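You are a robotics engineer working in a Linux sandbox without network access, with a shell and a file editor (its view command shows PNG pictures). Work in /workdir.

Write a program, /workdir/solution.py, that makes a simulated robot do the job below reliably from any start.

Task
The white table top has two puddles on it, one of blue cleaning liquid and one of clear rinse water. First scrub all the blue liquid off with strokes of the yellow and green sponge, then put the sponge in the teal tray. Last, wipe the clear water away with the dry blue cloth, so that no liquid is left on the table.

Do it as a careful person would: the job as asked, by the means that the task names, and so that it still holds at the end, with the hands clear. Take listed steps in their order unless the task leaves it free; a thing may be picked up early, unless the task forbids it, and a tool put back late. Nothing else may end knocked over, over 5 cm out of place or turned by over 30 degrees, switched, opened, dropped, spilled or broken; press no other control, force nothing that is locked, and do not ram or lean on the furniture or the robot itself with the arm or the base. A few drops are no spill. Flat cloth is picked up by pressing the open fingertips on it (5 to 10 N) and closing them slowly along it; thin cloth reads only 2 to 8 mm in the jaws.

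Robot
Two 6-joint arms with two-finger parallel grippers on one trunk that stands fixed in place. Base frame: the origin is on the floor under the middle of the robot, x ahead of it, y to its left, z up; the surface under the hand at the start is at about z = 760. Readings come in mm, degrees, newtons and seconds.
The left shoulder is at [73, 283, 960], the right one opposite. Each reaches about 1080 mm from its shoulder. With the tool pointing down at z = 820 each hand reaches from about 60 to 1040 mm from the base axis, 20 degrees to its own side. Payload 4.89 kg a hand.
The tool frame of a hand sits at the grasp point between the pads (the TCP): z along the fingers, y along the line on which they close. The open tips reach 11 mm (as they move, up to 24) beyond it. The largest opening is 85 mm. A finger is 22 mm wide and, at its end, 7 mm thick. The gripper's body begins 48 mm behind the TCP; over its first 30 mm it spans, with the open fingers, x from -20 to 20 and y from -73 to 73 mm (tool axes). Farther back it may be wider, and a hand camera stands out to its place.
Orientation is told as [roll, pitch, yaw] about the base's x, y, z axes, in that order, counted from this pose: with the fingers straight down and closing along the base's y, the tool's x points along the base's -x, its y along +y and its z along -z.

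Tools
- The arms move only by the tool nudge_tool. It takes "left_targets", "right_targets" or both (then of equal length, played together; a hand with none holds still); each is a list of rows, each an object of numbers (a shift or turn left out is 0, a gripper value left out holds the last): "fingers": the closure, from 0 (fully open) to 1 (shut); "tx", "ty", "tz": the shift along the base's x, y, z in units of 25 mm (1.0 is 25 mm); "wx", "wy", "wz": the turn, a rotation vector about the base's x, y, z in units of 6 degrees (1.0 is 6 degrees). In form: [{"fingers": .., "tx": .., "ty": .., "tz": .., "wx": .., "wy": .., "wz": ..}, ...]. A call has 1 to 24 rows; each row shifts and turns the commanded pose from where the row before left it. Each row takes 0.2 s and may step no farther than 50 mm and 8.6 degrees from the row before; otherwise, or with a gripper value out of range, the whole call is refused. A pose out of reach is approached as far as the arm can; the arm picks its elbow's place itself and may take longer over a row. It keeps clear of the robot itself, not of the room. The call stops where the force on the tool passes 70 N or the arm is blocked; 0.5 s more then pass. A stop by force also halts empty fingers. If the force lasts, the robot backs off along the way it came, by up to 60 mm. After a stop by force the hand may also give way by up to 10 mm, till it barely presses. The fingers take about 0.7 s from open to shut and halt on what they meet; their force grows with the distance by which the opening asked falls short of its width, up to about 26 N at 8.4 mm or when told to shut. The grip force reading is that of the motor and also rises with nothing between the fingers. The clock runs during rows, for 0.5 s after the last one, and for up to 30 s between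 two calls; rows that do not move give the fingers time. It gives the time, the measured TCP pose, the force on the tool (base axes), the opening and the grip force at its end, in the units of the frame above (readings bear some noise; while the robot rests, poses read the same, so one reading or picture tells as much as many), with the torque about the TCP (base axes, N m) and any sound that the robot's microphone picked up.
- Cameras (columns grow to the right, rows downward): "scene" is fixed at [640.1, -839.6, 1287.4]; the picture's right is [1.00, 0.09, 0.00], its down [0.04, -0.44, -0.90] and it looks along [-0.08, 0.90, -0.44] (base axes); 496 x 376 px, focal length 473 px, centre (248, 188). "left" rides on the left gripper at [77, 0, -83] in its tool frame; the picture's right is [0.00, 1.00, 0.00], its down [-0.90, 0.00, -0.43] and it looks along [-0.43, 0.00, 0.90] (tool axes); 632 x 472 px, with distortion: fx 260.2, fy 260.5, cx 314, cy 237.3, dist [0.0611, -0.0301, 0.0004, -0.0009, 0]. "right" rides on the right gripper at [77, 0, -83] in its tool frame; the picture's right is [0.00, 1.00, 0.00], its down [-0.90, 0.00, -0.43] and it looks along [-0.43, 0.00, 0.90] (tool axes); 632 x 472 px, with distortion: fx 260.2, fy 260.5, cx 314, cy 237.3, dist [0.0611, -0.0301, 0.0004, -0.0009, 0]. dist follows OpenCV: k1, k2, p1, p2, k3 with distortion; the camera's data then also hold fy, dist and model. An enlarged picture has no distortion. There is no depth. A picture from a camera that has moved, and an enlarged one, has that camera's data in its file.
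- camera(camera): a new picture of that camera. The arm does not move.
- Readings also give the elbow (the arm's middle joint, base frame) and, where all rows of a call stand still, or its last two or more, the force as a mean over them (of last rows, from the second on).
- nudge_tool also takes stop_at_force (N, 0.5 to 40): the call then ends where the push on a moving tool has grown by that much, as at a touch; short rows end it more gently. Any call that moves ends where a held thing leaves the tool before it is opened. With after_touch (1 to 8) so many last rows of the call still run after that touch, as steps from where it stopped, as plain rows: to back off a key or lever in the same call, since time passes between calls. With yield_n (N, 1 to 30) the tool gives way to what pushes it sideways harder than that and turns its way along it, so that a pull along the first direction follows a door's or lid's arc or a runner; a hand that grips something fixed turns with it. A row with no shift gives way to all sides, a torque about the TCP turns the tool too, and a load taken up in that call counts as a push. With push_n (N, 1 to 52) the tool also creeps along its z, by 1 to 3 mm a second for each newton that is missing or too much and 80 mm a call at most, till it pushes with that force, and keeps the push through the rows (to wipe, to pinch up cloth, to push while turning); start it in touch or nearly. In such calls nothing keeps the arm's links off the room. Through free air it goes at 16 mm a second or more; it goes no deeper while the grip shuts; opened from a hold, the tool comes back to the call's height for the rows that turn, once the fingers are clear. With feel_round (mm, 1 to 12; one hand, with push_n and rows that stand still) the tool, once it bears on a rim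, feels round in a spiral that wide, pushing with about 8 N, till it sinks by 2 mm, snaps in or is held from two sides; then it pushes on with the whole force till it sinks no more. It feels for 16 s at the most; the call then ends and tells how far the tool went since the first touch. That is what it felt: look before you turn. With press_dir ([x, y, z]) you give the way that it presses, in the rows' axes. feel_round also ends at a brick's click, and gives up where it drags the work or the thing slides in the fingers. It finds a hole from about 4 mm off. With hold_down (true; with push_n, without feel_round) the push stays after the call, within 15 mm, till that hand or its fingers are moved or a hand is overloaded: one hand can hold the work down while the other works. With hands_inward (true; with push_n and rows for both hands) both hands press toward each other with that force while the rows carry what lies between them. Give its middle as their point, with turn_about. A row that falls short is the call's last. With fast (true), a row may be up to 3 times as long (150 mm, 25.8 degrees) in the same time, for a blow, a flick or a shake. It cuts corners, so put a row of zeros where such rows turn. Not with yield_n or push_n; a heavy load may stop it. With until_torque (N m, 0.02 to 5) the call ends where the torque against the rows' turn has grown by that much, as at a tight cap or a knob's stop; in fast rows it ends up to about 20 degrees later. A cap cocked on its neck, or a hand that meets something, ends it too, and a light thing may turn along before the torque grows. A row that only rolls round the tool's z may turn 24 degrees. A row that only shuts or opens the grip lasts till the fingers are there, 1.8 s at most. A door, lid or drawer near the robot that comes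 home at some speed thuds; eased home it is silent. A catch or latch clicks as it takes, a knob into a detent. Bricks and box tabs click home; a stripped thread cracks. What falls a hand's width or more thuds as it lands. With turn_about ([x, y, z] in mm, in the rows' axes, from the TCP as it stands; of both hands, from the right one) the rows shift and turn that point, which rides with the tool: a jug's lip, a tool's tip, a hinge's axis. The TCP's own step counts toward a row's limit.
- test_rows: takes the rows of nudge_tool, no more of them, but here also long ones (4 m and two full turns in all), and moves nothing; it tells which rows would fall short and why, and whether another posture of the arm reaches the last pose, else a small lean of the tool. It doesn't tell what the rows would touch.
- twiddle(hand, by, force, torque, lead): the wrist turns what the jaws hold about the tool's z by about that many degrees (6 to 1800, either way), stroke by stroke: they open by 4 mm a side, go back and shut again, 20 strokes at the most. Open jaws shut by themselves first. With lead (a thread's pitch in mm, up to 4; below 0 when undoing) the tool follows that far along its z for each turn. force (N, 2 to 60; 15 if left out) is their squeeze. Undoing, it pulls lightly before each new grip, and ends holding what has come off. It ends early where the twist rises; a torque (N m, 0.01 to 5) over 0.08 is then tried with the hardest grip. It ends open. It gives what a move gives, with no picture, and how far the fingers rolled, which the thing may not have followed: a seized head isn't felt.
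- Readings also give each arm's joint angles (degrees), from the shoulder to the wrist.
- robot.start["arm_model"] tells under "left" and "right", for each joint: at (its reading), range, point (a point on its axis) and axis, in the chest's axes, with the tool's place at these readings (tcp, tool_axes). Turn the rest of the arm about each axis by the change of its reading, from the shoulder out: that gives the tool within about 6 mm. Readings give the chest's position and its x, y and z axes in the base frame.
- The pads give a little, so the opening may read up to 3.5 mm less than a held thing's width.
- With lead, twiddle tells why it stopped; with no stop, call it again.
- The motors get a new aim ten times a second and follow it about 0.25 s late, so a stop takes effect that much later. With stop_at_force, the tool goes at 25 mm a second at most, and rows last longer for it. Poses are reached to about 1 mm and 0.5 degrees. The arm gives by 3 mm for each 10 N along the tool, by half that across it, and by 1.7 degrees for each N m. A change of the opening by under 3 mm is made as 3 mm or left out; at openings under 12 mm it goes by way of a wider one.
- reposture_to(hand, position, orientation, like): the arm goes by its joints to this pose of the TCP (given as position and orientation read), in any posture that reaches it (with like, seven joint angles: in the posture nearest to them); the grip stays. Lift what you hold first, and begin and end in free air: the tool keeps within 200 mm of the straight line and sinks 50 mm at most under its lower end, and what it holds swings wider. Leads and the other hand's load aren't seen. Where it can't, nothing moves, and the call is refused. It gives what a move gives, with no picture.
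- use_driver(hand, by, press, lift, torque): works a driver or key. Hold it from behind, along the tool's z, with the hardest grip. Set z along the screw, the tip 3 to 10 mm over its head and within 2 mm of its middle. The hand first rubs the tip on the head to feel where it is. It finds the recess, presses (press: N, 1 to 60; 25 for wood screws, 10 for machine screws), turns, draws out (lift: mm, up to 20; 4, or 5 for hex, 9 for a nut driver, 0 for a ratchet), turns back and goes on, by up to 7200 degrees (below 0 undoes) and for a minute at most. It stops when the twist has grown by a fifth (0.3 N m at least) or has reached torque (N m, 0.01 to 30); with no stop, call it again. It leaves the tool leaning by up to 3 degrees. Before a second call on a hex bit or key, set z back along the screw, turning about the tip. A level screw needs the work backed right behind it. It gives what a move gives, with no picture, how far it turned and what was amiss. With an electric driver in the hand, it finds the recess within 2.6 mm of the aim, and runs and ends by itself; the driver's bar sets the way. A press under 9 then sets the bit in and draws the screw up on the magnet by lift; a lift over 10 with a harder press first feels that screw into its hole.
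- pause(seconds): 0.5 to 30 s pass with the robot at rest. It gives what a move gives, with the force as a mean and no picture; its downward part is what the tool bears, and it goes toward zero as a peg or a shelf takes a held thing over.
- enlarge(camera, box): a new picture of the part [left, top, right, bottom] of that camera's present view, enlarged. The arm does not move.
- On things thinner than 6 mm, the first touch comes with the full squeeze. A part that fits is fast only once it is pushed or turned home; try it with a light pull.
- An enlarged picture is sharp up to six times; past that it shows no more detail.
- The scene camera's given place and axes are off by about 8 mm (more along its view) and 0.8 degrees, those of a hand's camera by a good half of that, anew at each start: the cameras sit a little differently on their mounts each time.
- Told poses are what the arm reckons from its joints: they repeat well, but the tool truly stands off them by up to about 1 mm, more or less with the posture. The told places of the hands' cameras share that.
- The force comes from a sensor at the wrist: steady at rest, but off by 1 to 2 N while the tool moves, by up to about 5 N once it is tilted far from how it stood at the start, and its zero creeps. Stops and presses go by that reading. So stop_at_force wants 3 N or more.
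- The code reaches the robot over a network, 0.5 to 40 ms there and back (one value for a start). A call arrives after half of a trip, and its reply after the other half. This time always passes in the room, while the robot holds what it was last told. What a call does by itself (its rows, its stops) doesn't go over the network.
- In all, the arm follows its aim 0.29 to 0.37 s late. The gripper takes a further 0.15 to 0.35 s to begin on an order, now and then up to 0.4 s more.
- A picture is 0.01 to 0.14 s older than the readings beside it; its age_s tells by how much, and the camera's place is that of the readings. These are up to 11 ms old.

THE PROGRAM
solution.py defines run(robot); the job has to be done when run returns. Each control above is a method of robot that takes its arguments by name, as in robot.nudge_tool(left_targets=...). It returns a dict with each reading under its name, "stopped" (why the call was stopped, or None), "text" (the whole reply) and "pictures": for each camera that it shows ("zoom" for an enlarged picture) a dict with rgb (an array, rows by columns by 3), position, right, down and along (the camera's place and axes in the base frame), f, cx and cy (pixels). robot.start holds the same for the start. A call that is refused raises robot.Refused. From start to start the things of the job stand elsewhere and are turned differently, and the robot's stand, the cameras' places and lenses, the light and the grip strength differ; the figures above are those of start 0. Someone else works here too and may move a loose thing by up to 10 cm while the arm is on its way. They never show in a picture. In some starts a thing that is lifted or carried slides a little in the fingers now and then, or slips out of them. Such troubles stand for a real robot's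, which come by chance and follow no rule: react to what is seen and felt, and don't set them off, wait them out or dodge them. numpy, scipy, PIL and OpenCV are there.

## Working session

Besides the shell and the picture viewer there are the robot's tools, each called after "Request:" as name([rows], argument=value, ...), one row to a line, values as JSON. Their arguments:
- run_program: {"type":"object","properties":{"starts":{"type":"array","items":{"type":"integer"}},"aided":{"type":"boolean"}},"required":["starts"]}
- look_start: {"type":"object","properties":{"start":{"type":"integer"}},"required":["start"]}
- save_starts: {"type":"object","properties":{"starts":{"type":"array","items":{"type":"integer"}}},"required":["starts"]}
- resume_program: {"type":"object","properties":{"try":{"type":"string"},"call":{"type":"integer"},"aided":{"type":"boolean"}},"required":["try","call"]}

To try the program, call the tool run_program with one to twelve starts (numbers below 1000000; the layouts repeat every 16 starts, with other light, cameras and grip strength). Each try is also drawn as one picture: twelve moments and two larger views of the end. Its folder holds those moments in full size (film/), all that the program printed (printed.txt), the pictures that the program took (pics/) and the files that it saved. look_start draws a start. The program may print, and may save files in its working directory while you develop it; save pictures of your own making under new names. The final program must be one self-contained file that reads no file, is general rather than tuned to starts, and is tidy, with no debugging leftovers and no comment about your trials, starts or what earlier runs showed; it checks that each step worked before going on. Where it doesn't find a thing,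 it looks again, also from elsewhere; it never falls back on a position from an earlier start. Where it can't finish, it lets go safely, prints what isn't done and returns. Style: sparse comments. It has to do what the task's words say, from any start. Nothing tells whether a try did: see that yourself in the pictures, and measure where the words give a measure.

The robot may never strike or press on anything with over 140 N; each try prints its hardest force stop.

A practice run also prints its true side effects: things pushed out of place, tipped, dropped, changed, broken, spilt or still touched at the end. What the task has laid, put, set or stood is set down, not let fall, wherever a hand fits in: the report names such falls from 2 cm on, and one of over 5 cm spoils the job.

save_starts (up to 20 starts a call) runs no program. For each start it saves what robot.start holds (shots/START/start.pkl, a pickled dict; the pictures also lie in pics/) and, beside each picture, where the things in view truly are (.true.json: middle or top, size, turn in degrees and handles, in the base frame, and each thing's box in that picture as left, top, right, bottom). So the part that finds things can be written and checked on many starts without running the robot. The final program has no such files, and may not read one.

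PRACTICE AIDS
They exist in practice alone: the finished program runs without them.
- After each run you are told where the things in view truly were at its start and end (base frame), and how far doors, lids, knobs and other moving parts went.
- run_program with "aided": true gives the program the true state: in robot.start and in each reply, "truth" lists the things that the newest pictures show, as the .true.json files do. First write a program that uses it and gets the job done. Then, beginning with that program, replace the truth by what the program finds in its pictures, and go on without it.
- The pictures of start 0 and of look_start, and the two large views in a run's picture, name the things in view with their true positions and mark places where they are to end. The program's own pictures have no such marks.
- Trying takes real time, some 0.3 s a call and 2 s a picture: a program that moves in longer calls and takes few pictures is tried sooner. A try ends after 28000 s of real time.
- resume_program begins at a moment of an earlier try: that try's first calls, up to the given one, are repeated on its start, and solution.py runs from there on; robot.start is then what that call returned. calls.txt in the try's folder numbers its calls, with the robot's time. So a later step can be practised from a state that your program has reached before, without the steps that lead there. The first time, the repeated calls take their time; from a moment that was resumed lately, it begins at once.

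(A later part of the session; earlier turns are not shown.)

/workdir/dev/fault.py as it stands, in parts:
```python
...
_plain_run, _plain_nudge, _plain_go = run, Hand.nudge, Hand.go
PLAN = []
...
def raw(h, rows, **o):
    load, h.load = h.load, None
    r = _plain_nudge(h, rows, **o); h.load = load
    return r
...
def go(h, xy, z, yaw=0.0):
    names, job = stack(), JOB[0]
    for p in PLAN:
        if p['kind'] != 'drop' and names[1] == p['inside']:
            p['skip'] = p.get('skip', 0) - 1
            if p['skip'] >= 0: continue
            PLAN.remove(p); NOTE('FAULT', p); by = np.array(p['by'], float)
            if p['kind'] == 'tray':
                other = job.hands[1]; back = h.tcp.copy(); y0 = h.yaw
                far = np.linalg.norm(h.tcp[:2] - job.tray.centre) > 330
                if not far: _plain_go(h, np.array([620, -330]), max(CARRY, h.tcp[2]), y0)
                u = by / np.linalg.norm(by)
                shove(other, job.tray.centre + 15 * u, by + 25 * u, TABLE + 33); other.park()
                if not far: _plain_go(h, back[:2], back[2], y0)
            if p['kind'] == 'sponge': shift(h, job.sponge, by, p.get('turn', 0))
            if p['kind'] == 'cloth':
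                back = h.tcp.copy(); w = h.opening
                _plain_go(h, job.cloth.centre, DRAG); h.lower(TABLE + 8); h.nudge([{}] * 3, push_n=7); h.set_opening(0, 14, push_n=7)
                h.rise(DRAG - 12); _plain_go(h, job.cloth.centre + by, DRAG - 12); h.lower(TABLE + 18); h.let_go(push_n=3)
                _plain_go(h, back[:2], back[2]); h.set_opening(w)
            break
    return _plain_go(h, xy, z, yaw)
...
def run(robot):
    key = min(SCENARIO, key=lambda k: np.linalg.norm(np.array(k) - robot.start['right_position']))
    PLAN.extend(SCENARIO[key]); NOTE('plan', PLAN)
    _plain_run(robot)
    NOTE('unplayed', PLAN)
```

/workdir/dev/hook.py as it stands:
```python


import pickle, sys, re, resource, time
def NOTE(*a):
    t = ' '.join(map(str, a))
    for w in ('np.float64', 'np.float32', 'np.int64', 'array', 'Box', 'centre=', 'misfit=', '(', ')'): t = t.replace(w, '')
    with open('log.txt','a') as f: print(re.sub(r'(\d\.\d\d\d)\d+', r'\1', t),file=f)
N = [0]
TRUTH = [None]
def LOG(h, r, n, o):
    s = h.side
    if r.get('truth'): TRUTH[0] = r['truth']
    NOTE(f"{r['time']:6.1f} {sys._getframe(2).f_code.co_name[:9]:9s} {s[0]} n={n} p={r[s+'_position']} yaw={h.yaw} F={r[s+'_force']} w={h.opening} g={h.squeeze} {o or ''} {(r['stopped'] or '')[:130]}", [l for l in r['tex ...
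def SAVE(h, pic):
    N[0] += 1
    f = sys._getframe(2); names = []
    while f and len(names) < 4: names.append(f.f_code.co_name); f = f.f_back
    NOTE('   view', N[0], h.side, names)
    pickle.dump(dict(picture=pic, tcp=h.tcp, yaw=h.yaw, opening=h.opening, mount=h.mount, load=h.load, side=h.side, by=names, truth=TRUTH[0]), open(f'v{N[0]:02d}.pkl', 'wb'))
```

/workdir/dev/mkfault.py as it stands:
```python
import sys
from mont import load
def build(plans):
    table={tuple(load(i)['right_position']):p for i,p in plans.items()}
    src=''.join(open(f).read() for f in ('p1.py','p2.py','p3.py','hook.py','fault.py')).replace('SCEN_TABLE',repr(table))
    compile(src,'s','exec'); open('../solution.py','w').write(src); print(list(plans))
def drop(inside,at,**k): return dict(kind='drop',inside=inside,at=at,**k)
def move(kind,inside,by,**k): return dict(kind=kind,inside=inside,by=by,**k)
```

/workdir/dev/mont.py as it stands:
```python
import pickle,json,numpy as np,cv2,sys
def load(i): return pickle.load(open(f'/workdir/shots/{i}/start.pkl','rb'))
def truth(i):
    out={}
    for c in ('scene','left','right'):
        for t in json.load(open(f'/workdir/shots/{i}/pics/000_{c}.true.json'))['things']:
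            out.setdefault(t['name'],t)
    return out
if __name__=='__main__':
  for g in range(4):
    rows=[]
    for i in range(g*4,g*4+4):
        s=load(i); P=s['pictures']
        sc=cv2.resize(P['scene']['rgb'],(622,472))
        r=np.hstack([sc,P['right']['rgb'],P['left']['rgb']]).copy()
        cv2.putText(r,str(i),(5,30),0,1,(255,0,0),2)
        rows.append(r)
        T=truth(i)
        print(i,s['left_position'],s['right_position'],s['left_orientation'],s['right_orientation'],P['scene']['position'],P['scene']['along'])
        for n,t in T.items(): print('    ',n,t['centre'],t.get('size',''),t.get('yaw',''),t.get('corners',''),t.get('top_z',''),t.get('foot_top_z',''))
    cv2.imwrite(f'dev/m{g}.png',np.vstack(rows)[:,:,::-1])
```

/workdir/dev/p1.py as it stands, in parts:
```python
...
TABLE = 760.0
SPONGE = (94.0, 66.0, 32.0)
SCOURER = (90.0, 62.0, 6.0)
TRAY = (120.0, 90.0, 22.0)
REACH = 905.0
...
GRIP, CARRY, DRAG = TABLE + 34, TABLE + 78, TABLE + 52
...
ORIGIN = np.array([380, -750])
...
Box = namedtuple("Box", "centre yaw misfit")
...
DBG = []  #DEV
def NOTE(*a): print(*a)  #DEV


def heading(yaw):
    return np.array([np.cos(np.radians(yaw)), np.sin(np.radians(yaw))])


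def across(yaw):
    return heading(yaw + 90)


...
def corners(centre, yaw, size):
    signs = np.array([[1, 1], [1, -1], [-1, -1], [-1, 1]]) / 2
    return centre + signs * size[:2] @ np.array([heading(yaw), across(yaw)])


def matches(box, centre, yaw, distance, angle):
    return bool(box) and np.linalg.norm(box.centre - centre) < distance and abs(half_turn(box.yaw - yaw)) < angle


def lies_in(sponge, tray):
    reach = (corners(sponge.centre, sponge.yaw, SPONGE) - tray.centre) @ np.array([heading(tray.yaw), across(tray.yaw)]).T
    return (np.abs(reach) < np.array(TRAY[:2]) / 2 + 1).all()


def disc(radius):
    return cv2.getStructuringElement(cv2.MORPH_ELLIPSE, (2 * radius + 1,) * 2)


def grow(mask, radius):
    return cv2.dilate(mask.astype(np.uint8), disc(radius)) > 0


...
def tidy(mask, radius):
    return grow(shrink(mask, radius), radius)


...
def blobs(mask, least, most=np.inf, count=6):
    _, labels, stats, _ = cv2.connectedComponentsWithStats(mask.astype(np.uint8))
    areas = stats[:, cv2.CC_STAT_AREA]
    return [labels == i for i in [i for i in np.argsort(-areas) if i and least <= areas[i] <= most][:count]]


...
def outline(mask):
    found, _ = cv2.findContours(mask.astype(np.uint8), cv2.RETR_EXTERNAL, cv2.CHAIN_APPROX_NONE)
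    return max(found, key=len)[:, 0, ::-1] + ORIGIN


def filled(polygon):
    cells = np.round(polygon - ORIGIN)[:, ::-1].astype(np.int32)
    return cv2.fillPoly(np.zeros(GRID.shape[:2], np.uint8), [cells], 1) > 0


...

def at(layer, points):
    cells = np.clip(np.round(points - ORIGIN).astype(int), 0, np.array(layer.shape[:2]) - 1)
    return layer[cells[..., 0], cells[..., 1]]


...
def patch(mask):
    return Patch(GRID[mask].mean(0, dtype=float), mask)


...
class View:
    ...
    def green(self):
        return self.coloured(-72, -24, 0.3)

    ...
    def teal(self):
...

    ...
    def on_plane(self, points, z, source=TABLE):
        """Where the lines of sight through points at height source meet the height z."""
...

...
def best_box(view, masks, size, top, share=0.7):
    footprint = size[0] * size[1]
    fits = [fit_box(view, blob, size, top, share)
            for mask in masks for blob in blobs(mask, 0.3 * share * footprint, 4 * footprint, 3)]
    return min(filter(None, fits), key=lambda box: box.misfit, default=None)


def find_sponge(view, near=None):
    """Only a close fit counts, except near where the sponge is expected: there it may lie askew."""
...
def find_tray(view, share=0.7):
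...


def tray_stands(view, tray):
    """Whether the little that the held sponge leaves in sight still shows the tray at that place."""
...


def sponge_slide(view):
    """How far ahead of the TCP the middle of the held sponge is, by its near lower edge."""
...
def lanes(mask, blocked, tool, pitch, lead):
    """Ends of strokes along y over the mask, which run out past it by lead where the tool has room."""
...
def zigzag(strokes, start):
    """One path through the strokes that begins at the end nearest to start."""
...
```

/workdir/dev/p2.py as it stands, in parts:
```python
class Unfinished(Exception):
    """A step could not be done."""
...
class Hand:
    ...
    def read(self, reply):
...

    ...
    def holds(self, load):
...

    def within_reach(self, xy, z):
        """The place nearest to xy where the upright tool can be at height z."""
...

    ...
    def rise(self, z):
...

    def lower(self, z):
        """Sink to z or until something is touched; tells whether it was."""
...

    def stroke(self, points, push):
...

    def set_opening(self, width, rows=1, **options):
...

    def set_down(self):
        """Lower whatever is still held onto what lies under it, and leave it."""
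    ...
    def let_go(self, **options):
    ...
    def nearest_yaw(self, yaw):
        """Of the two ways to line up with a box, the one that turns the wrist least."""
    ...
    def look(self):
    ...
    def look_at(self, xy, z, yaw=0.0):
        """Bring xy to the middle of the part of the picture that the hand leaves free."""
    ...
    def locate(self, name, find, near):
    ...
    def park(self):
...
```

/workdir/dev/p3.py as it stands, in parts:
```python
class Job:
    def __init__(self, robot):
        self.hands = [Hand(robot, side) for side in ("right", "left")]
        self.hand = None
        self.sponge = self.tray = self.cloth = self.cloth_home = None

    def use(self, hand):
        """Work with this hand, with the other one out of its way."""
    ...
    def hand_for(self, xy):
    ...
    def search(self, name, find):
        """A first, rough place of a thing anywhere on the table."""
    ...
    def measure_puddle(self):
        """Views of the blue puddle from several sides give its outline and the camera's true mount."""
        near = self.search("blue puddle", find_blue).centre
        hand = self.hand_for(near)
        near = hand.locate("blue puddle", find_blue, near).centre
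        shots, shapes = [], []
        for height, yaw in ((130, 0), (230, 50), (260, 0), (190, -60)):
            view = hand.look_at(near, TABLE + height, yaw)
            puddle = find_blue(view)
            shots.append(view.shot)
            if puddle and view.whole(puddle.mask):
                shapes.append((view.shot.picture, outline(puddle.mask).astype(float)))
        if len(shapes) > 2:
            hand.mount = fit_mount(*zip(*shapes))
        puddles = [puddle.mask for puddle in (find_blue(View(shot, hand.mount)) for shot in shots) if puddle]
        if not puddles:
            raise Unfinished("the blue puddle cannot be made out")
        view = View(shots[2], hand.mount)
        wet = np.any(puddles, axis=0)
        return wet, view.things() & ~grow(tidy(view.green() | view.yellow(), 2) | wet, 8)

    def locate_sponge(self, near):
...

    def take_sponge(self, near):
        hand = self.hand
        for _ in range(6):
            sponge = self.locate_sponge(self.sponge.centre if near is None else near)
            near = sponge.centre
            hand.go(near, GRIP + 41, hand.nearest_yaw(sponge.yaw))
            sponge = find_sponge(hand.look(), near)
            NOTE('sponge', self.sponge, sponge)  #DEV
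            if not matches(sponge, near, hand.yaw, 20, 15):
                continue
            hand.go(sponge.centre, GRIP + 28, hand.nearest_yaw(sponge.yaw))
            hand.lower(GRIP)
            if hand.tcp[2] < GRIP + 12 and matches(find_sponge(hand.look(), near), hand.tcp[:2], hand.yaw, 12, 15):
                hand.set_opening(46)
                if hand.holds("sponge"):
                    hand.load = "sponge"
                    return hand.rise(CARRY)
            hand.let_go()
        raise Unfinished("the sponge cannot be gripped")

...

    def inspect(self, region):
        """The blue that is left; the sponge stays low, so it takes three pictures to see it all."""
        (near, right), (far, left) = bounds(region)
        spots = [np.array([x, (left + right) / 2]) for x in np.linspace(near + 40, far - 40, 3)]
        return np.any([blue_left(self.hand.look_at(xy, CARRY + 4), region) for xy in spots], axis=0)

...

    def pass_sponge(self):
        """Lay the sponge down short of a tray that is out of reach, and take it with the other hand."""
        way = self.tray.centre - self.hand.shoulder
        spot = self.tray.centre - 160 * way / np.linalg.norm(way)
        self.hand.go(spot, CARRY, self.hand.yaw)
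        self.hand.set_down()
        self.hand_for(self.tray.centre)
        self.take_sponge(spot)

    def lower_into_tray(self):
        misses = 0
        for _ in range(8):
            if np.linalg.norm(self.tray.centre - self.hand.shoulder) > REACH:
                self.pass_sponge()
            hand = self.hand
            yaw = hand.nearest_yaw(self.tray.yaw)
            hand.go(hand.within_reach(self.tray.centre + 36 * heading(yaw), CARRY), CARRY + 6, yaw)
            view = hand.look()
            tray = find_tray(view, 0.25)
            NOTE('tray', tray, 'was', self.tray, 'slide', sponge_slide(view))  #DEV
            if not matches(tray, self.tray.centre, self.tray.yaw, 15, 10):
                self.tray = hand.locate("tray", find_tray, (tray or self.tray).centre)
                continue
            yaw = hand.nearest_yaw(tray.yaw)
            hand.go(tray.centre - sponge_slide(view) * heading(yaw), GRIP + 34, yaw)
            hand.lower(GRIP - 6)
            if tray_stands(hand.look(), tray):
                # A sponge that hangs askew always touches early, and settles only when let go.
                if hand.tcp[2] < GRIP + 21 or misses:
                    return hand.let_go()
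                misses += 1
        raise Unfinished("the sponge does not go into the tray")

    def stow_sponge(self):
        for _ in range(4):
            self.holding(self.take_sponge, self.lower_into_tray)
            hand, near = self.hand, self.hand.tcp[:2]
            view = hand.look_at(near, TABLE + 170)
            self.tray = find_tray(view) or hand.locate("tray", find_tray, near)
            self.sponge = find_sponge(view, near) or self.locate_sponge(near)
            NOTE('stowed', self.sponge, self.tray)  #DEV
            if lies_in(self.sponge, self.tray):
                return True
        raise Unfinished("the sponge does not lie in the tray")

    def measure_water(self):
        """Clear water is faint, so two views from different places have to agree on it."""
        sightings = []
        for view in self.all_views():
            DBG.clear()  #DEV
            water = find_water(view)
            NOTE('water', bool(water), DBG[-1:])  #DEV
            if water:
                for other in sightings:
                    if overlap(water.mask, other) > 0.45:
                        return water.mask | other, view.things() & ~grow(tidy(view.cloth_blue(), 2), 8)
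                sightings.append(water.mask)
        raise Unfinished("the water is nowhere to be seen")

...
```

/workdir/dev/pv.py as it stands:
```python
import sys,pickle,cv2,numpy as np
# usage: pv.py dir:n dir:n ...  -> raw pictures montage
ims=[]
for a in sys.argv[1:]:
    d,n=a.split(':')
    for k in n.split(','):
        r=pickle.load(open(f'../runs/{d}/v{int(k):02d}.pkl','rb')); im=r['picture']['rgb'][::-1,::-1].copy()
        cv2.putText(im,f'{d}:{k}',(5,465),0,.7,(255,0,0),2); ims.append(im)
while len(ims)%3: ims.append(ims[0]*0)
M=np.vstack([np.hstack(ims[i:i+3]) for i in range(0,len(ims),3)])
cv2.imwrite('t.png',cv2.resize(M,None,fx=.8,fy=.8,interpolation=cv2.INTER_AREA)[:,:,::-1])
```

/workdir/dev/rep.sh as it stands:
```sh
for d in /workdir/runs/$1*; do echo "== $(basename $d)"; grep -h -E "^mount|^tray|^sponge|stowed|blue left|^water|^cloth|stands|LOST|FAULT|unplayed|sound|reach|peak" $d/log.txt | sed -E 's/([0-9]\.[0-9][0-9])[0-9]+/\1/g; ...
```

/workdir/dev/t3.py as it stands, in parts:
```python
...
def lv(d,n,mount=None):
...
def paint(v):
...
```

View /workdir/runs/013_start18/film.png

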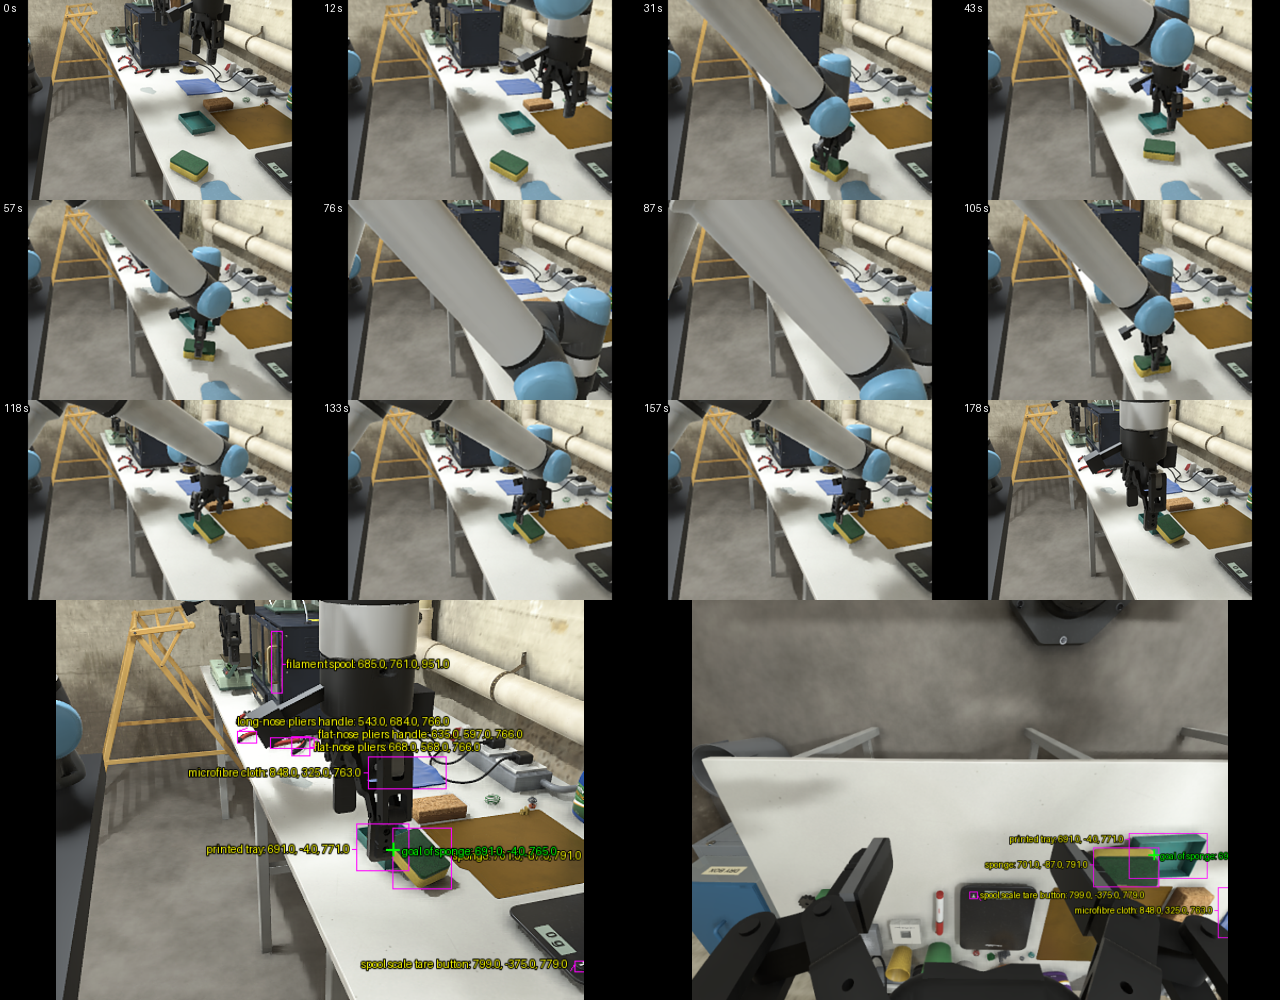

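```bash
cd /workdir/dev; cat > t6.py <<'E'
from t3 import *
import sys
def tr(d,n):
    T=pickle.load(open(f'{d}/v{n+1:02d}.pkl','rb'))['truth']
    return T
d='../runs/013_start18'
r=pickle.load(open(d+'/v20.pkl','rb')); print(str(r['truth'])[:900])
ims=[]
for n in (18,19):
    v=lv(d,n); g=tidy(v.green(),3)
    for lift in (0,13):
        DBG.clear(); best_box(v,[g],SCOURER,TABLE+32+lift); print(n,lift,DBG)
        b=blobs(g,2000)[0]
        print('   rect',cv2.minAreaRect(v.on_plane(outline(b),TABLE+32+lift).astype('f4')))
    DBG.clear(); print('tray',find_tray(v),DBG)
    k=(np.array([700,-60])-ORIGIN); ims+= [x[k[0]-150:k[0]+150,k[1]-150:k[1]+150] for x in paint(v)]
cv2.imwrite('t.png',np.hstack(ims)[:,:,::-1])
E
python3 t6.py
```

```text
[{'name': 'sponge', 'centre': [701.0, -87.0, 791.0], 'corners': [[742.0, -123.0, 790.0], [716.0, -34.0, 795.0], [659.0, -51.0, 791.0], [685.0, -140.0, 786.0]], 'top_z': 822.0}, {'name': 'printed tray', 'centre': [691.0, -4.0, 771.0], 'size': [120.0, 90.0, 22.0], 'yaw': 94.0, 'tilt': 0, 'foot_top_z': [760.0, 782.0]}, {'name': 'microfibre cloth', 'centre': [848.0, 325.0, 763.0], 'corners': [[937.0, 410.0, 763.0], [761.0, 419.0, 763.0], [755.0, 243.0, 763.0], [930.0, 236.0, 764.0]], 'top_z': 771.0, 'own_corners': [[761.0, 419.0, 763.0], [755.0, 243.0, 763.0], [930.0, 236.0, 764.0], [937.0, 410.0, 763.0]], 'lies_open': 1.0}, {'name': 'smooth build plate', 'centre': [921.0, -65.0, 761.0], 'size': [258.0, 280.0, 1.0], 'yaw': -90.0, 'tilt': 0, 'foot_top_z': [760.0, 761.0]}, {'name': 'sanding block', 'centre': [835.0, 102.0, 775.0], 'size': [110.0, 62.0, 30.0], 'yaw': 0.0, 'tilt': 0, 'foot_top_z
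18 0 [('box', array([703.5, -87.9, 104.1,   1.3]), np.float64(1.65), np.float64(1.0), np.float64(1.08))]
   rect ((704.8387451171875, -87.75335693359375), (71.9080810546875, 91.23558044433594), 15.945414543151855)
18 13 [('box', array([701. , -87.6, 102.6,  -1.2]), np.float64(1.94), np.float64(1.0), np.float64(0.94))]
   rect ((701.9027099609375, -87.66077423095703), (67.69489288330078, 85.88996124267578), 15.945449829101562)
tray Box(centre=array([691.74583236,  -3.67562156]), yaw=np.float64(-86.3075639864523), misfit=np.float64(0.5331717947474308)) [('box', array([691.7,  -3.7,  93.7,  -1.4]), np.float64(0.53), np.float64(1.0), np.float64(0.95))]
19 0 [('box', array([701.7, -91.5, 121.9,  -1.6]), np.float64(5.95), np.float64(1.0), np.float64(0.9))]
   rect ((700.7107543945312, -92.09907531738281), (77.20708465576172, 77.91197967529297), 14.620854377746582)
19 13 [('box', array([699.6, -83.6, 123.9,  -7. ]), np.float64(6.49), np.float64(1.0), np.float64(0.73))]
   rect ((698.6461791992188, -84.33673858642578), (69.26294708251953, 69.89537048339844), 14.620857238769531)
tray Box(centre=array([691.73776187,  -2.27207729]), yaw=np.float64(-86.99066789016649), misfit=np.float64(0.4220298714198271)) [('box', array([691.7,  -2.3,  93. ,  -1. ]), np.float64(0.42), np.float64(0.73), np.float64(0.97))]
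```

View /workdir/dev/t.png

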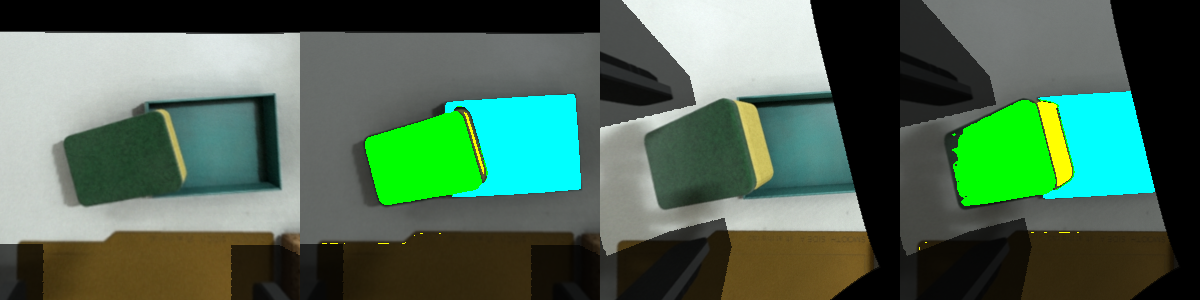

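```bash
cd /workdir/dev; python3 - <<'E'
s=open('p3.py').read()
a=s.index('    def take_sponge'); b=s.index('    def inspect')
s=s[:a]+'''    def grip_sponge(self, sponge, z):
        hand = self.hand
        hand.go(sponge.centre, z + 28, hand.nearest_yaw(sponge.yaw))
        hand.lower(z)
        seen = find_sponge(hand.look())
        NOTE('sponge between', seen)  #DEV
        if hand.tcp[2] < z + 12 and (not seen or matches(seen, hand.tcp[:2], hand.yaw, 12, 15)):
            hand.set_opening(46)
            if hand.holds("sponge"):
                hand.load = "sponge"
                hand.rise(CARRY)
                return True
        hand.let_go()
        return False

    def lay_aside(self):
        """Lay the sponge flat on the table, a little short of the tray; tells where."""
        way = self.puddle - self.tray.centre
        spot = self.tray.centre + 160 * way / np.linalg.norm(way)
        self.hand.go(spot, CARRY, self.hand.yaw)
        self.hand.set_down()
        return spot

    def take_sponge(self, near):
        hand = self.hand
        near = self.sponge.centre if near is None else near
        for _ in range(8):
            sponge = self.locate_sponge(near)
            near = sponge.centre
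            if np.linalg.norm(near - self.tray.centre) < 110:
                # It may lean on the rim, which the fingertips have to clear.
                if self.grip_sponge(sponge, GRIP + 10):
                    near = self.lay_aside()
                continue
            hand.go(near, GRIP + 41, hand.nearest_yaw(sponge.yaw))
            sponge = find_sponge(hand.look()) or sponge
            NOTE('sponge', self.sponge, sponge)  #DEV
            if matches(sponge, near, hand.yaw, 20, 15) and self.grip_sponge(sponge, GRIP):
                return
        raise Unfinished("the sponge cannot be gripped")

    def scrub(self, wet, blocked):
        hand = self.hand
        view = hand.look_at(patch(wet).centre, CARRY + 4)
        blocked = blocked | tidy(view.teal(), 4)
        there, back = (lanes(wet, blocked, (100, 76), 35, lead) for lead in (45, 70))
        path = zigzag(there + back[::-1], hand.tcp)
        hand.go(path[0], CARRY)
        hand.go(path[0], GRIP + 22)
        NOTE('sponge slide', sponge_slide(view), tidy(view.teal(), 4).sum())  #DEV
        if not hand.lower(GRIP - 6) or hand.tcp[2] > GRIP + 14 or abs(sponge_slide(view)) > 20:
            raise Lost
        hand.stroke(path[1:], 6)
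        hand.rise(CARRY)

'''+s[b:]
a=s.index('    def pass_sponge'); b=s.index('    def measure_water')
s=s[:a]+'''    def lower_into_tray(self):
        for _ in range(8):
            if np.linalg.norm(self.tray.centre - self.hand.shoulder) > REACH:
                spot = self.lay_aside()
                self.hand_for(self.tray.centre)
                self.take_sponge(spot)
            hand = self.hand
            yaw = hand.nearest_yaw(self.tray.yaw)
            hand.go(hand.within_reach(self.tray.centre + 36 * heading(yaw), CARRY), CARRY + 6, yaw)
            view = hand.look()
            tray = find_tray(view, 0.25)
            NOTE('tray', tray, 'was', self.tray, 'slide', sponge_slide(view))  #DEV
            if not matches(tray, self.tray.centre, self.tray.yaw, 15, 10):
                self.tray = hand.locate("tray", find_tray, (tray or self.tray).centre)
                continue
            yaw = hand.nearest_yaw(tray.yaw)
            hand.go(tray.centre - sponge_slide(view) * heading(yaw), GRIP + 34, yaw)
            hand.lower(GRIP - 6)
            if tray_stands(hand.look(), tray):
                if hand.tcp[2] < GRIP + 21:
                    return hand.let_go()
                self.take_sponge(self.lay_aside())
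        raise Unfinished("the sponge does not go into the tray")

    def stow_sponge(self):
        for _ in range(6):
            try:
                if not self.hand.load:
                    self.take_sponge(self.sponge.centre)
                self.lower_into_tray()
            except Lost:
                NOTE('LOST')  #DEV
                self.hand.set_down()
            hand, near = self.hand, self.hand.tcp[:2]
            view = hand.look_at(near, TABLE + 170)
            self.sponge = find_sponge(view, near) or self.locate_sponge(near)
            self.tray = find_tray(view) or hand.locate("tray", find_tray, self.tray.centre)
            NOTE('stowed', self.sponge, self.tray)  #DEV
            if lies_in(self.sponge, self.tray):
                return True
        raise Unfinished("the sponge does not lie in the tray")

'''+s[b:]
s=s.replace("self.sponge = self.tray = self.cloth = self.cloth_home = None","self.puddle = self.sponge = self.tray = self.cloth = self.cloth_home = None")
s=s.replace('''        hand = self.hand
        self.tray, self.sponge = self.search''','''        hand, self.puddle = self.hand, patch(wet).centre
        self.tray, self.sponge = self.search''')
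open('p3.py','w').write(s)
E
cat > t7.py <<'E'
from t3 import *
out=[]
for d in sorted(glob.glob('../runs/01[23]*')):
    for f in sorted(glob.glob(d+'/v*.pkl')):
        r=pickle.load(open(f,'rb'))
        if r['by'][:2]==['look','take_sponge']:
            v=lv(d,int(f[-6:-4])); b=find_sponge(v); b2=find_sponge(v,v.tcp[:2])
            out.append((d[-7:],round(r['tcp'][2]),bool(b),b2 and round(b2.misfit,2),b2 and np.round(b2.centre-v.tcp[:2]).tolist()))
for o in out: print(*o,end=' | ')
E
python3 t7.py
```

```text
tart113 834 True 0.54 [0.0, 2.0] | tart113 795 True 0.66 [-0.0, 1.0] | tart131 835 True 0.43 [-1.0, -1.0] | tart131 794 True 0.53 [-1.0, -0.0] | tart149 836 True 0.5 [1.0, -2.0] | tart149 794 True 0.43 [-1.0, -0.0] | tart168 835 True 0.46 [-1.0, -1.0] | tart168 794 True 0.71 [-1.0, 1.0] | tart185 834 True 0.56 [1.0, -1.0] | tart185 794 True 0.52 [-1.0, -1.0] | tart204 836 True 0.54 [-1.0, -0.0] | tart204 794 True 0.72 [-1.0, -0.0] | tart221 835 True 0.55 [0.0, 1.0] | tart221 794 True 0.48 [-1.0, 2.0] | tart239 835 True 0.55 [-1.0, 1.0] | tart239 794 True 0.83 [0.0, 0.0] | start16 835 True 0.52 [-2.0, -0.0] | start16 794 True 0.56 [-2.0, 0.0] | start16 835 True 0.46 [-3.0, -2.0] | start16 795 True 0.52 [-1.0, 1.0] | start17 835 True 0.51 [1.0, 2.0] | start17 794 True 0.48 [-0.0, 1.0] | start17 835 True 0.48 [-2.0, 1.0] | start17 794 True 0.52 [-1.0, 1.0] | start18 835 True 0.44 [58.0, 60.0] | start18 834 True 0.51 [-1.0, 1.0] | start18 795 True 0.52 [-1.0, 1.0] | start18 835 False None None | start18 835 False None None | start18 835 False None None | start18 836 False None None | start18 834 False None None | start18 834 False None None | start20 834 True 0.48 [-1.0, 0.0] | start20 794 True 0.55 [-0.0, 0.0] | start20 834 True 0.43 [-2.0, -0.0] | start20 794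 True 0.41 [-1.0, -0.0] | 
```

```bash
cd /workdir/dev; python3 - <<'E'
s=open('fault.py').read()
s=s.replace('''            if p['kind'] == 'sponge': shift''','''            if p['kind'] == 'rim':
                t = job.tray; y = h.nearest_yaw(t.yaw + p.get('turn', 0))
                _plain_go(h, t.centre + by[0] * heading(t.yaw) + by[1] * across(t.yaw), CARRY + 4, y)
                raw(h, [{'fingers': 0.0}, {}, {}]); raw(h, [{'tz': 0.6}, {}]); raw(h, [{'fingers': 1 - 46 / 85}, {}, {}])
                raise Lost
            if p['kind'] == 'sponge': shift''')
s=s.replace('''    _plain_run(robot)
''','''    if PLAN and PLAN[0]['kind'] == 'rim':
        todo = PLAN[:]; PLAN.clear(); job = Job(robot)
        wet, _ = job.measure_puddle(); hand = job.hand; job.puddle = patch(wet).centre
        job.tray, job.sponge = job.search("tray", find_tray), job.search("sponge", find_sponge)
        job.tray = job.use(hand).locate("tray", find_tray, job.tray.centre)
        for p in todo:
            PLAN.append(p)
            try: print(p['by'], p.get('turn'), job.stow_sponge(), job.tray.centre.round(), round(job.tray.yaw))
            except Unfinished as e: print(p['by'], e); job.hand.set_down(); break
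        job.hand.park(); return
    _plain_run(robot)
''')
open('fault.py','w').write(s)
s=open('hook.py').read()
s=s.replace("sys._getframe(2).f_code.co_name[:9]","next(n for n in [sys._getframe(k).f_code.co_name for k in (2,3,4)] if n not in ('nudge','raw'))[:9]")
open('hook.py','w').write(s)
from mkfault import *
R=lambda a,b,t=0: move('rim','lower_into_tray',[a,b],turn=t)
build({
 21:[R(80,0),R(0,55),R(30,0),R(-20,25,30)],
 23:[R(0,-25),R(-60,-50,20),R(0,0,60),R(5,3)],
 25:[R(-45,10),R(20,-68,-15),R(0,40,90),R(100,20,45)],
})
E
```

```text
[21, 23, 25]
```

Request:
run_program(starts=[21,23,25], aided=true)

```text
start 21: the program ran to its end; ended at 157 s after 99 calls; force stops 0; side effects: sponge is still touched; sponge was laid on the spill, not wiped over it; picture: runs/014_start21/film.png
truly, at the start (base frame, mm): sponge middle [703.0, -270.0, 776.0]; printed tray middle [677.0, -7.0, 771.0], turned 155.0 degrees; microfibre cloth middle [898.0, 275.0, 763.0], its own corners [[811.0, 369.0, 763.0], [805.0, 193.0, 763.0], [980.0, 186.0, 764.0], [987.0, 360.0, 763.0]], 100% lying open; spool scale tare button middle [849.0, -425.0, 779.0], slid to -0.0 (shut 0.0, open 2.0); spool scale middle [935.0, -370.0, 769.0], turned -90.0 degrees; flat-nose pliers middle [718.0, 518.0, 766.0], turned -90.0 degrees
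truly, at the end (base frame, mm): sponge middle [470.0, -389.0, 1028.0]; printed tray middle [674.0, -6.0, 771.0], turned 156.0 degrees; microfibre cloth middle [898.0, 275.0, 763.0], its own corners [[811.0, 369.0, 763.0], [805.0, 193.0, 763.0], [980.0, 186.0, 764.0], [987.0, 360.0, 763.0]], 100% lying open; flat-nose pliers handle middle [685.0, 547.0, 766.0], turned to -0.0 degrees (shut 0.0, open 28.0); long-nose pliers handle middle [593.0, 634.0, 766.0], turned to -0.0 degrees (shut 0.0, open 28.0); flat-nose pliers middle [718.0, 518.0, 766.0], turned -90.0 degrees; long-nose pliers middle [648.0, 631.0, 766.0], turned -90.0 degrees; filament spool middle [735.0, 711.0, 951.0], turned -90.0 degrees
truly, parts that move: spool scale tare button slides from 0 (shut) to 2 (open) mm: -0 at the start, -0 to -0 on the way, -0 at the end; flat-nose pliers handle turns from 0 (shut) to 28 (open) degrees: -0 at the start, -0 to -0 on the way, -0 at the end; long-nose pliers handle turns from 0 (shut) to 28 (open) degrees: -0 at the start, -0 to -0 on the way, -0 at the end
[80, 0] 0 True [674.  -7.] -24
[0, 55] the sponge is nowhere to be seen

start 23: the program ran to its end; ended at 286 s after 182 calls; force stops 0; side effects: sponge was laid on the spill, not wiped over it; picture: runs/014_start23/film.png
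truly, at the start (base frame, mm): sponge middle [630.0, -232.0, 776.0]; printed tray middle [646.0, 7.0, 771.0], turned -124.0 degrees; microfibre cloth middle [848.0, 325.0, 763.0], its own corners [[761.0, 419.0, 763.0], [755.0, 243.0, 763.0], [930.0, 236.0, 764.0], [937.0, 410.0, 763.0]], 100% lying open; spool scale tare button middle [799.0, -375.0, 779.0], slid to -0.0 (shut 0.0, open 2.0); spool scale middle [885.0, -320.0, 769.0], turned -90.0 degrees; marker pen middle [875.0, -455.0, 769.0], turned -2.0 degrees; flat-nose pliers middle [668.0, 568.0, 766.0], turned -90.0 degrees; smooth build plate middle [921.0, -65.0, 761.0], turned -90.0 degrees; flat-nose pliers handle middle [635.0, 597.0, 766.0], turned to -0.0 degrees (shut 0.0, open 28.0); printed cable clip middle [750.0, 566.0, 767.0], turned -10.0 degrees; support scrap middle [1032.0, -285.0, 770.0], turned -65.0 degrees; purge curl middle [1030.0, -212.0, 766.0], turned 50.0 degrees
truly, at the end (base frame, mm): sponge middle [645.0, 7.0, 798.0]; printed tray middle [645.0, 7.0, 771.0], turned -124.0 degrees; microfibre cloth middle [848.0, 325.0, 763.0], its own corners [[761.0, 419.0, 763.0], [755.0, 243.0, 763.0], [930.0, 236.0, 764.0], [937.0, 410.0, 763.0]], 100% lying open; flat-nose pliers middle [668.0, 568.0, 766.0], turned -90.0 degrees; flat-nose pliers handle middle [635.0, 597.0, 766.0], turned to -0.0 degrees (shut 0.0, open 28.0); long-nose pliers middle [598.0, 681.0, 766.0], turned -90.0 degrees; long-nose pliers handle middle [543.0, 684.0, 766.0], turned to -0.0 degrees (shut 0.0, open 28.0); spool scale tare button middle [799.0, -375.0, 779.0], slid to -0.0 (shut 0.0, open 2.0); filament spool middle [685.0, 761.0, 951.0], turned -90.0 degrees; printed cable clip middle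 [750.0, 566.0, 767.0], turned -10.0 degrees; printed cable clip middle [753.0, 594.0, 767.0], turned 10.0 degrees
truly, parts that move: spool scale tare button slides from 0 (shut) to 2 (open) mm: -0 at the start, -0 to -0 on the way, -0 at the end; flat-nose pliers handle turns from 0 (shut) to 28 (open) degrees: -0 at the start, -0 to -0 on the way, -0 at the end; long-nose pliers handle turns from 0 (shut) to 28 (open) degrees: -0 at the start, -0 to -0 on the way, -0 at the end; bed adhesive spray trigger turns from 0 (shut) to 20 (open) degrees: -0 at the start, -0 to -0 on the way, -0 at the end
[0, -25] 0 True [648.   6.] 56
[-60, -50] 20 True [646.   7.] 56
[0, 0] the tray is nowhere to be seen

start 25: the program ran to its end; ended at 79 s after 56 calls; force stops 0; side effects: sponge was laid on the spill, not wiped over it; picture: runs/014_start25/film.png
truly, at the start (base frame, mm): sponge middle [599.0, -91.0, 776.0]; printed tray middle [557.0, 54.0, 771.0], turned -47.0 degrees; microfibre cloth middle [848.0, 325.0, 763.0], its own corners [[761.0, 419.0, 763.0], [755.0, 243.0, 763.0], [930.0, 236.0, 764.0], [937.0, 410.0, 763.0]], 100% lying open; flat-nose pliers middle [668.0, 568.0, 766.0], turned -90.0 degrees; spool scale middle [885.0, -320.0, 769.0], turned -90.0 degrees; flat-nose pliers handle middle [635.0, 597.0, 766.0], turned to -0.0 degrees (shut 0.0, open 28.0); printed cable clip middle [750.0, 566.0, 767.0], turned -10.0 degrees; filament spool middle [685.0, 761.0, 951.0], turned -90.0 degrees; printed cable clip middle [753.0, 594.0, 767.0], turned 10.0 degrees; long-nose pliers middle [598.0, 681.0, 766.0], turned -90.0 degrees; smooth build plate middle [921.0, -65.0, 761.0], turned -90.0 degrees
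truly, at the end (base frame, mm): sponge middle [538.0, 88.0, 792.0]; printed tray middle [557.0, 54.0, 771.0], turned -47.0 degrees; microfibre cloth middle [848.0, 325.0, 763.0], its own corners [[761.0, 419.0, 763.0], [755.0, 243.0, 763.0], [930.0, 236.0, 764.0], [937.0, 410.0, 763.0]], 100% lying open; flat-nose pliers middle [668.0, 568.0, 766.0], turned -90.0 degrees; flat-nose pliers handle middle [635.0, 597.0, 766.0], turned to -0.0 degrees (shut 0.0, open 28.0); long-nose pliers middle [598.0, 681.0, 766.0], turned -90.0 degrees; long-nose pliers handle middle [543.0, 684.0, 766.0], turned to -0.0 degrees (shut 0.0, open 28.0); spool scale tare button middle [799.0, -375.0, 779.0], slid to -0.0 (shut 0.0, open 2.0); filament spool middle [685.0, 761.0, 951.0], turned -90.0 degrees; printed cable clip middle [750.0, 566.0, 767.0], turned -10.0 degrees; printed cable clip middle [753.0, 594.0, 767.0], turned 10.0 degrees
truly, parts that move: flat-nose pliers handle turns from 0 (shut) to 28 (open) degrees: -0 at the start, -0 to -0 on the way, -0 at the end; long-nose pliers handle turns from 0 (shut) to 28 (open) degrees: -0 at the start, -0 to -0 on the way, -0 at the end; spool scale tare button slides from 0 (shut) to 2 (open) mm: -0 at the start, -0 to -0 on the way, -0 at the end
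[-45, 10] the tray is nowhere to be seen
```

```bash
cd /workdir/dev; awk '/FAULT.*0, 55/{f++} f>0' ../runs/014_start21/log.txt | cut -c1-130 | head -32; sh rep.sh 014 90 | tr '|' '\n' | grep -E "==|FAULT|stowed|between|LOST"; grep -A12 'FAULT.*0, 55' ../runs/014_start21/log.txt | grep view
```

```text
== 014_start21
sponge between [ 701.45, -272.47], 72.62, 0.48
FAULT {'kind': 'rim', 'inside': 'lower_into_tray', 'by': [80, 0], 'turn': 0, 'skip': -1}
LOST
stowed [760.16, -42.58], -31.39, 2.23 [672.03, -7.05], -23.11, 1.73
sponge between None
sponge between [ 660.10, -161.53], -29.27, 0.61
stowed [677.10, -6.98], -22.85, 0.60 [674.24, -6.90 ], -23.81, 0.30
sponge between None
== 014_start23
sponge between [ 629.86, -232.91], 36.37, 0.81
FAULT {'kind': 'rim', 'inside': 'lower_into_tray', 'by': [0, -25], 'turn': 0, 'skip': -1}
LOST
stowed [6.59e+02, 1.10e-01], 49.14, 1.57 [646.79, 6.51], 56.31, 0.11
sponge between None
sponge between [ 631.94, -157.19], 49.04, 0.65
stowed [648.66, 9.03], 55.90, 0.57 [647.54, 6.17], 55.74, 2.54
sponge between None
sponge between [ 629.31, -154.33], 56.41, 0.63
FAULT {'kind': 'rim', 'inside': 'lower_into_tray', 'by': [-60, -50], 'turn': 20, 'skip': -
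LOST
stowed [670.48, -80.47], 70.77, 3.47 [646.22, 7.06 ], 55.99, 1.53
sponge between [666.75, -77.35], 70.84, 1.04
sponge between [ 621.07, -151.52], 71.52, 0.41
stowed [647.45, 9.51], 55.72, 0.61 [645.72, 6.75], 56.26, 0.35
sponge between None
sponge between [ 628.20, -154.63], 56.20, 0.57
FAULT {'kind': 'rim', 'inside': 'lower_into_tray', 'by': [0, 0], 'turn': 60, 'skip': -1}
LOST
== 014_start25
sponge between [598.43, -93.10], 67.84, 0.50
FAULT {'kind': 'rim', 'inside': 'lower_into_tray', 'by': [-45, 10], 'turn': 0, 'skip': -1}
LOST
```

```bash
cd /workdir/dev; awk '/^stowed/{f++} f>1' ../runs/014_start21/log.txt | cut -c1-130 | head -24; n=$(awk '/^stowed/{f++} f>1' ../runs/014_start21/log.txt | grep -m1 view | awk '{print $2}'); python3 pv.py 014_start21:$n,$((n+1)),$((n+2))
```

```text
stowed [677.106,  -6.982], yaw=-22.859, 0.609 [674.244,  -6.903 ], yaw=-23.816, 0.300
 100.5 go        r n=2 p=[708.0, -6.5, 930.3] yaw=0.2 F=[-0.4, -0.2, 0.2] w=85.1 g=0.0   
   view 21 right ['look', 'look_at', 'tour', 'locate']
 103.2 go        r n=7 p=[677.0, -7.0, 832.0] yaw=-22.6 F=[0.3, 0.3, 1.2] w=85.1 g=0.0   
 105.3 lower     r n=7 p=[677.0, -7.1, 804.3] yaw=-22.6 F=[-0.3, 0.1, 0.8] w=85.1 g=0.0 {'stop_at_force': 4}  
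   view 22 right ['look', 'grip_sponge', 'take_sponge', 'stow_sponge']
sponge between None
 107.9 set_openi r n=3 p=[677.4, -7.1, 806.1] yaw=-22.6 F=[-0.2, 0.0, 4.5] w=47.4 g=4.7   
 109.2 rise      r n=3 p=[676.9, -7.0, 835.4] yaw=-22.6 F=[-0.6, 0.7, -0.1] w=46.6 g=2.4   
 112.2 go        r n=10 p=[667.8, -166.7, 838.4] yaw=-23.0 F=[-0.2, 0.8, 0.6] w=46.6 g=2.7   
 115.0 lower     r n=15 p=[668.9, -167.0, 805.4] yaw=-22.9 F=[-0.7, 0.0, 2.8] w=47.4 g=3.7 {'stop_at_force': 4} stopped in row 11 
 117.5 set_openi r n=8 p=[668.4, -167.2, 804.9] yaw=-22.9 F=[-0.6, -0.2, -0.1] w=69.9 g=0.1   
 118.9 rise      r n=3 p=[668.3, -167.0, 860.2] yaw=-22.9 F=[-0.2, -0.1, -0.2] w=69.9 g=0.1   
 120.8 set_openi r n=3 p=[668.3, -167.0, 860.2] yaw=-22.9 F=[-0.3, 0.1, 0.0] w=84.7 g=0.1   
 122.7 go        r n=6 p=[699.9, -166.9, 929.9] yaw=0.0 F=[-0.8, -0.1, 0.5] w=84.7 g=0.1   
   view 23 right ['look', 'look_at', 'tour', 'locate']
 124.7 go        r n=4 p=[683.7, -166.8, 1020.4] yaw=0.0 F=[0.2, 0.0, 0.1] w=84.7 g=0.0   
   view 24 right ['look', 'look_at', 'tour', 'locate']
 127.5 go        r n=7 p=[681.5, -153.3, 999.6] yaw=45.0 F=[-0.4, -0.3, 0.8] w=84.7 g=0.1   
   view 25 right ['look', 'look_at', 'tour', 'locate']
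 131.5 go        r n=13 p=[681.7, -180.1, 999.3] yaw=-44.9 F=[-0.1, -0.1, 0.5] w=84.7 g=0.0   
   view 26 right ['look', 'look_at', 'tour', 'locate']
 134.1 go        r n=7 p=[579.3, -229.3, 1020.6] yaw=0.0 F=[-0.2, 0.3, 1.2] w=84.7 g=0.0   
   view 27 right ['look', 'tour', 'locate', 'locate_sponge']
```

View /workdir/dev/t.png

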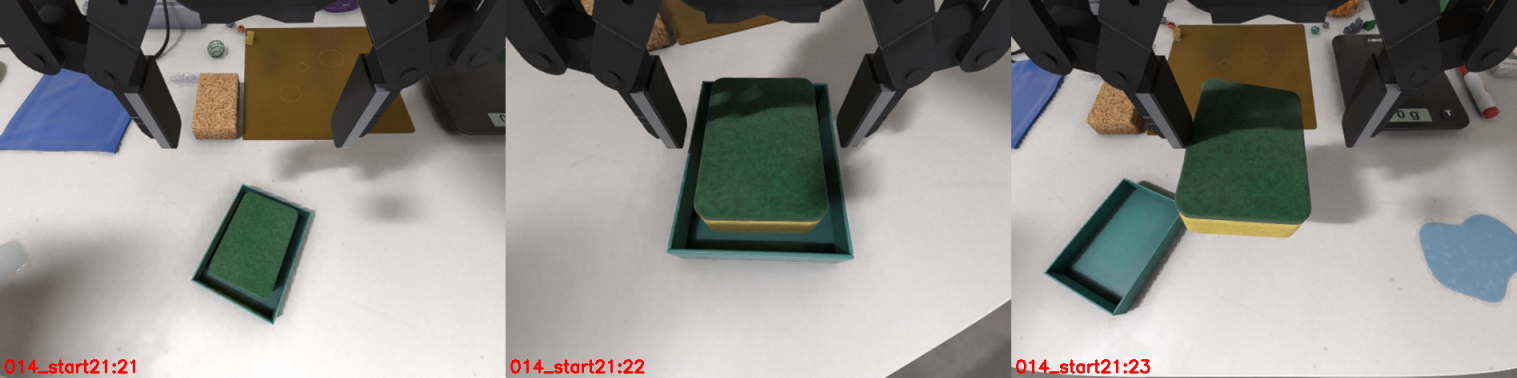

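```bash
cd /workdir/dev; python3 - <<'E'
s=open('p3.py').read()
def rep(a,b):
    global s
    assert s.count(a)==1,a
    s=s.replace(a,b)
rep('''            if np.linalg.norm(near - self.tray.centre) < 110:
                # It may lean on the rim, which the fingertips have to clear.
''','''            if (footprint(sponge, SPONGE) & footprint(self.tray, TRAY)).sum() > 200:
                # It leans on the rim, which the fingertips have to clear.
''')
rep('''self.tray = find_tray(view) or hand.locate("tray", find_tray, self.tray.centre)''','''self.tray = find_tray(view) or self.tray''')
rep('''            yaw = hand.nearest_yaw(tray.yaw)
''','''            self.tray, yaw = tray, hand.nearest_yaw(tray.yaw)
''')
open('p3.py','w').write(s)
s=open('p1.py').read()
a=s.index('def lies_in'); b=s.index('def disc')
s=s[:a]+s[b:]
rep('''def at(layer, points):''','''def footprint(box, size):
    return filled(corners(box.centre, box.yaw, size))


def lies_in(sponge, tray):
    return not (footprint(sponge, SPONGE) & ~grow(footprint(tray, TRAY), 2)).any()


def at(layer, points):''')
rep('''    footprint = size[0] * size[1]
''','''    area = size[0] * size[1]
''')
rep("0.3 * share * footprint, 4 * footprint, 3","0.3 * share * area, 4 * area, 3")
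open('p1.py','w').write(s)
s=open('fault.py').read()
rep('''            PLAN.append(p)
''','''            PLAN.append(p)
            if lies_in(job.sponge, job.tray):
                job.grip_sponge(job.sponge, GRIP + 3); job.sponge = Box(job.lay_aside(), 0, 0)
''')
open('fault.py','w').write(s)
from mkfault import *
R=lambda a,b,t=0: move('rim','lower_into_tray',[a,b],turn=t)
build({
 21:[R(0,55),R(30,0),R(-20,25,30),R(14,0)],
 23:[R(0,0,60),R(5,3),R(0,14),R(0,72)],
 25:[R(-45,10),R(20,-68,-15),R(0,40,90),R(100,20,45)],
})
E
```

```text
[21, 23, 25]
```

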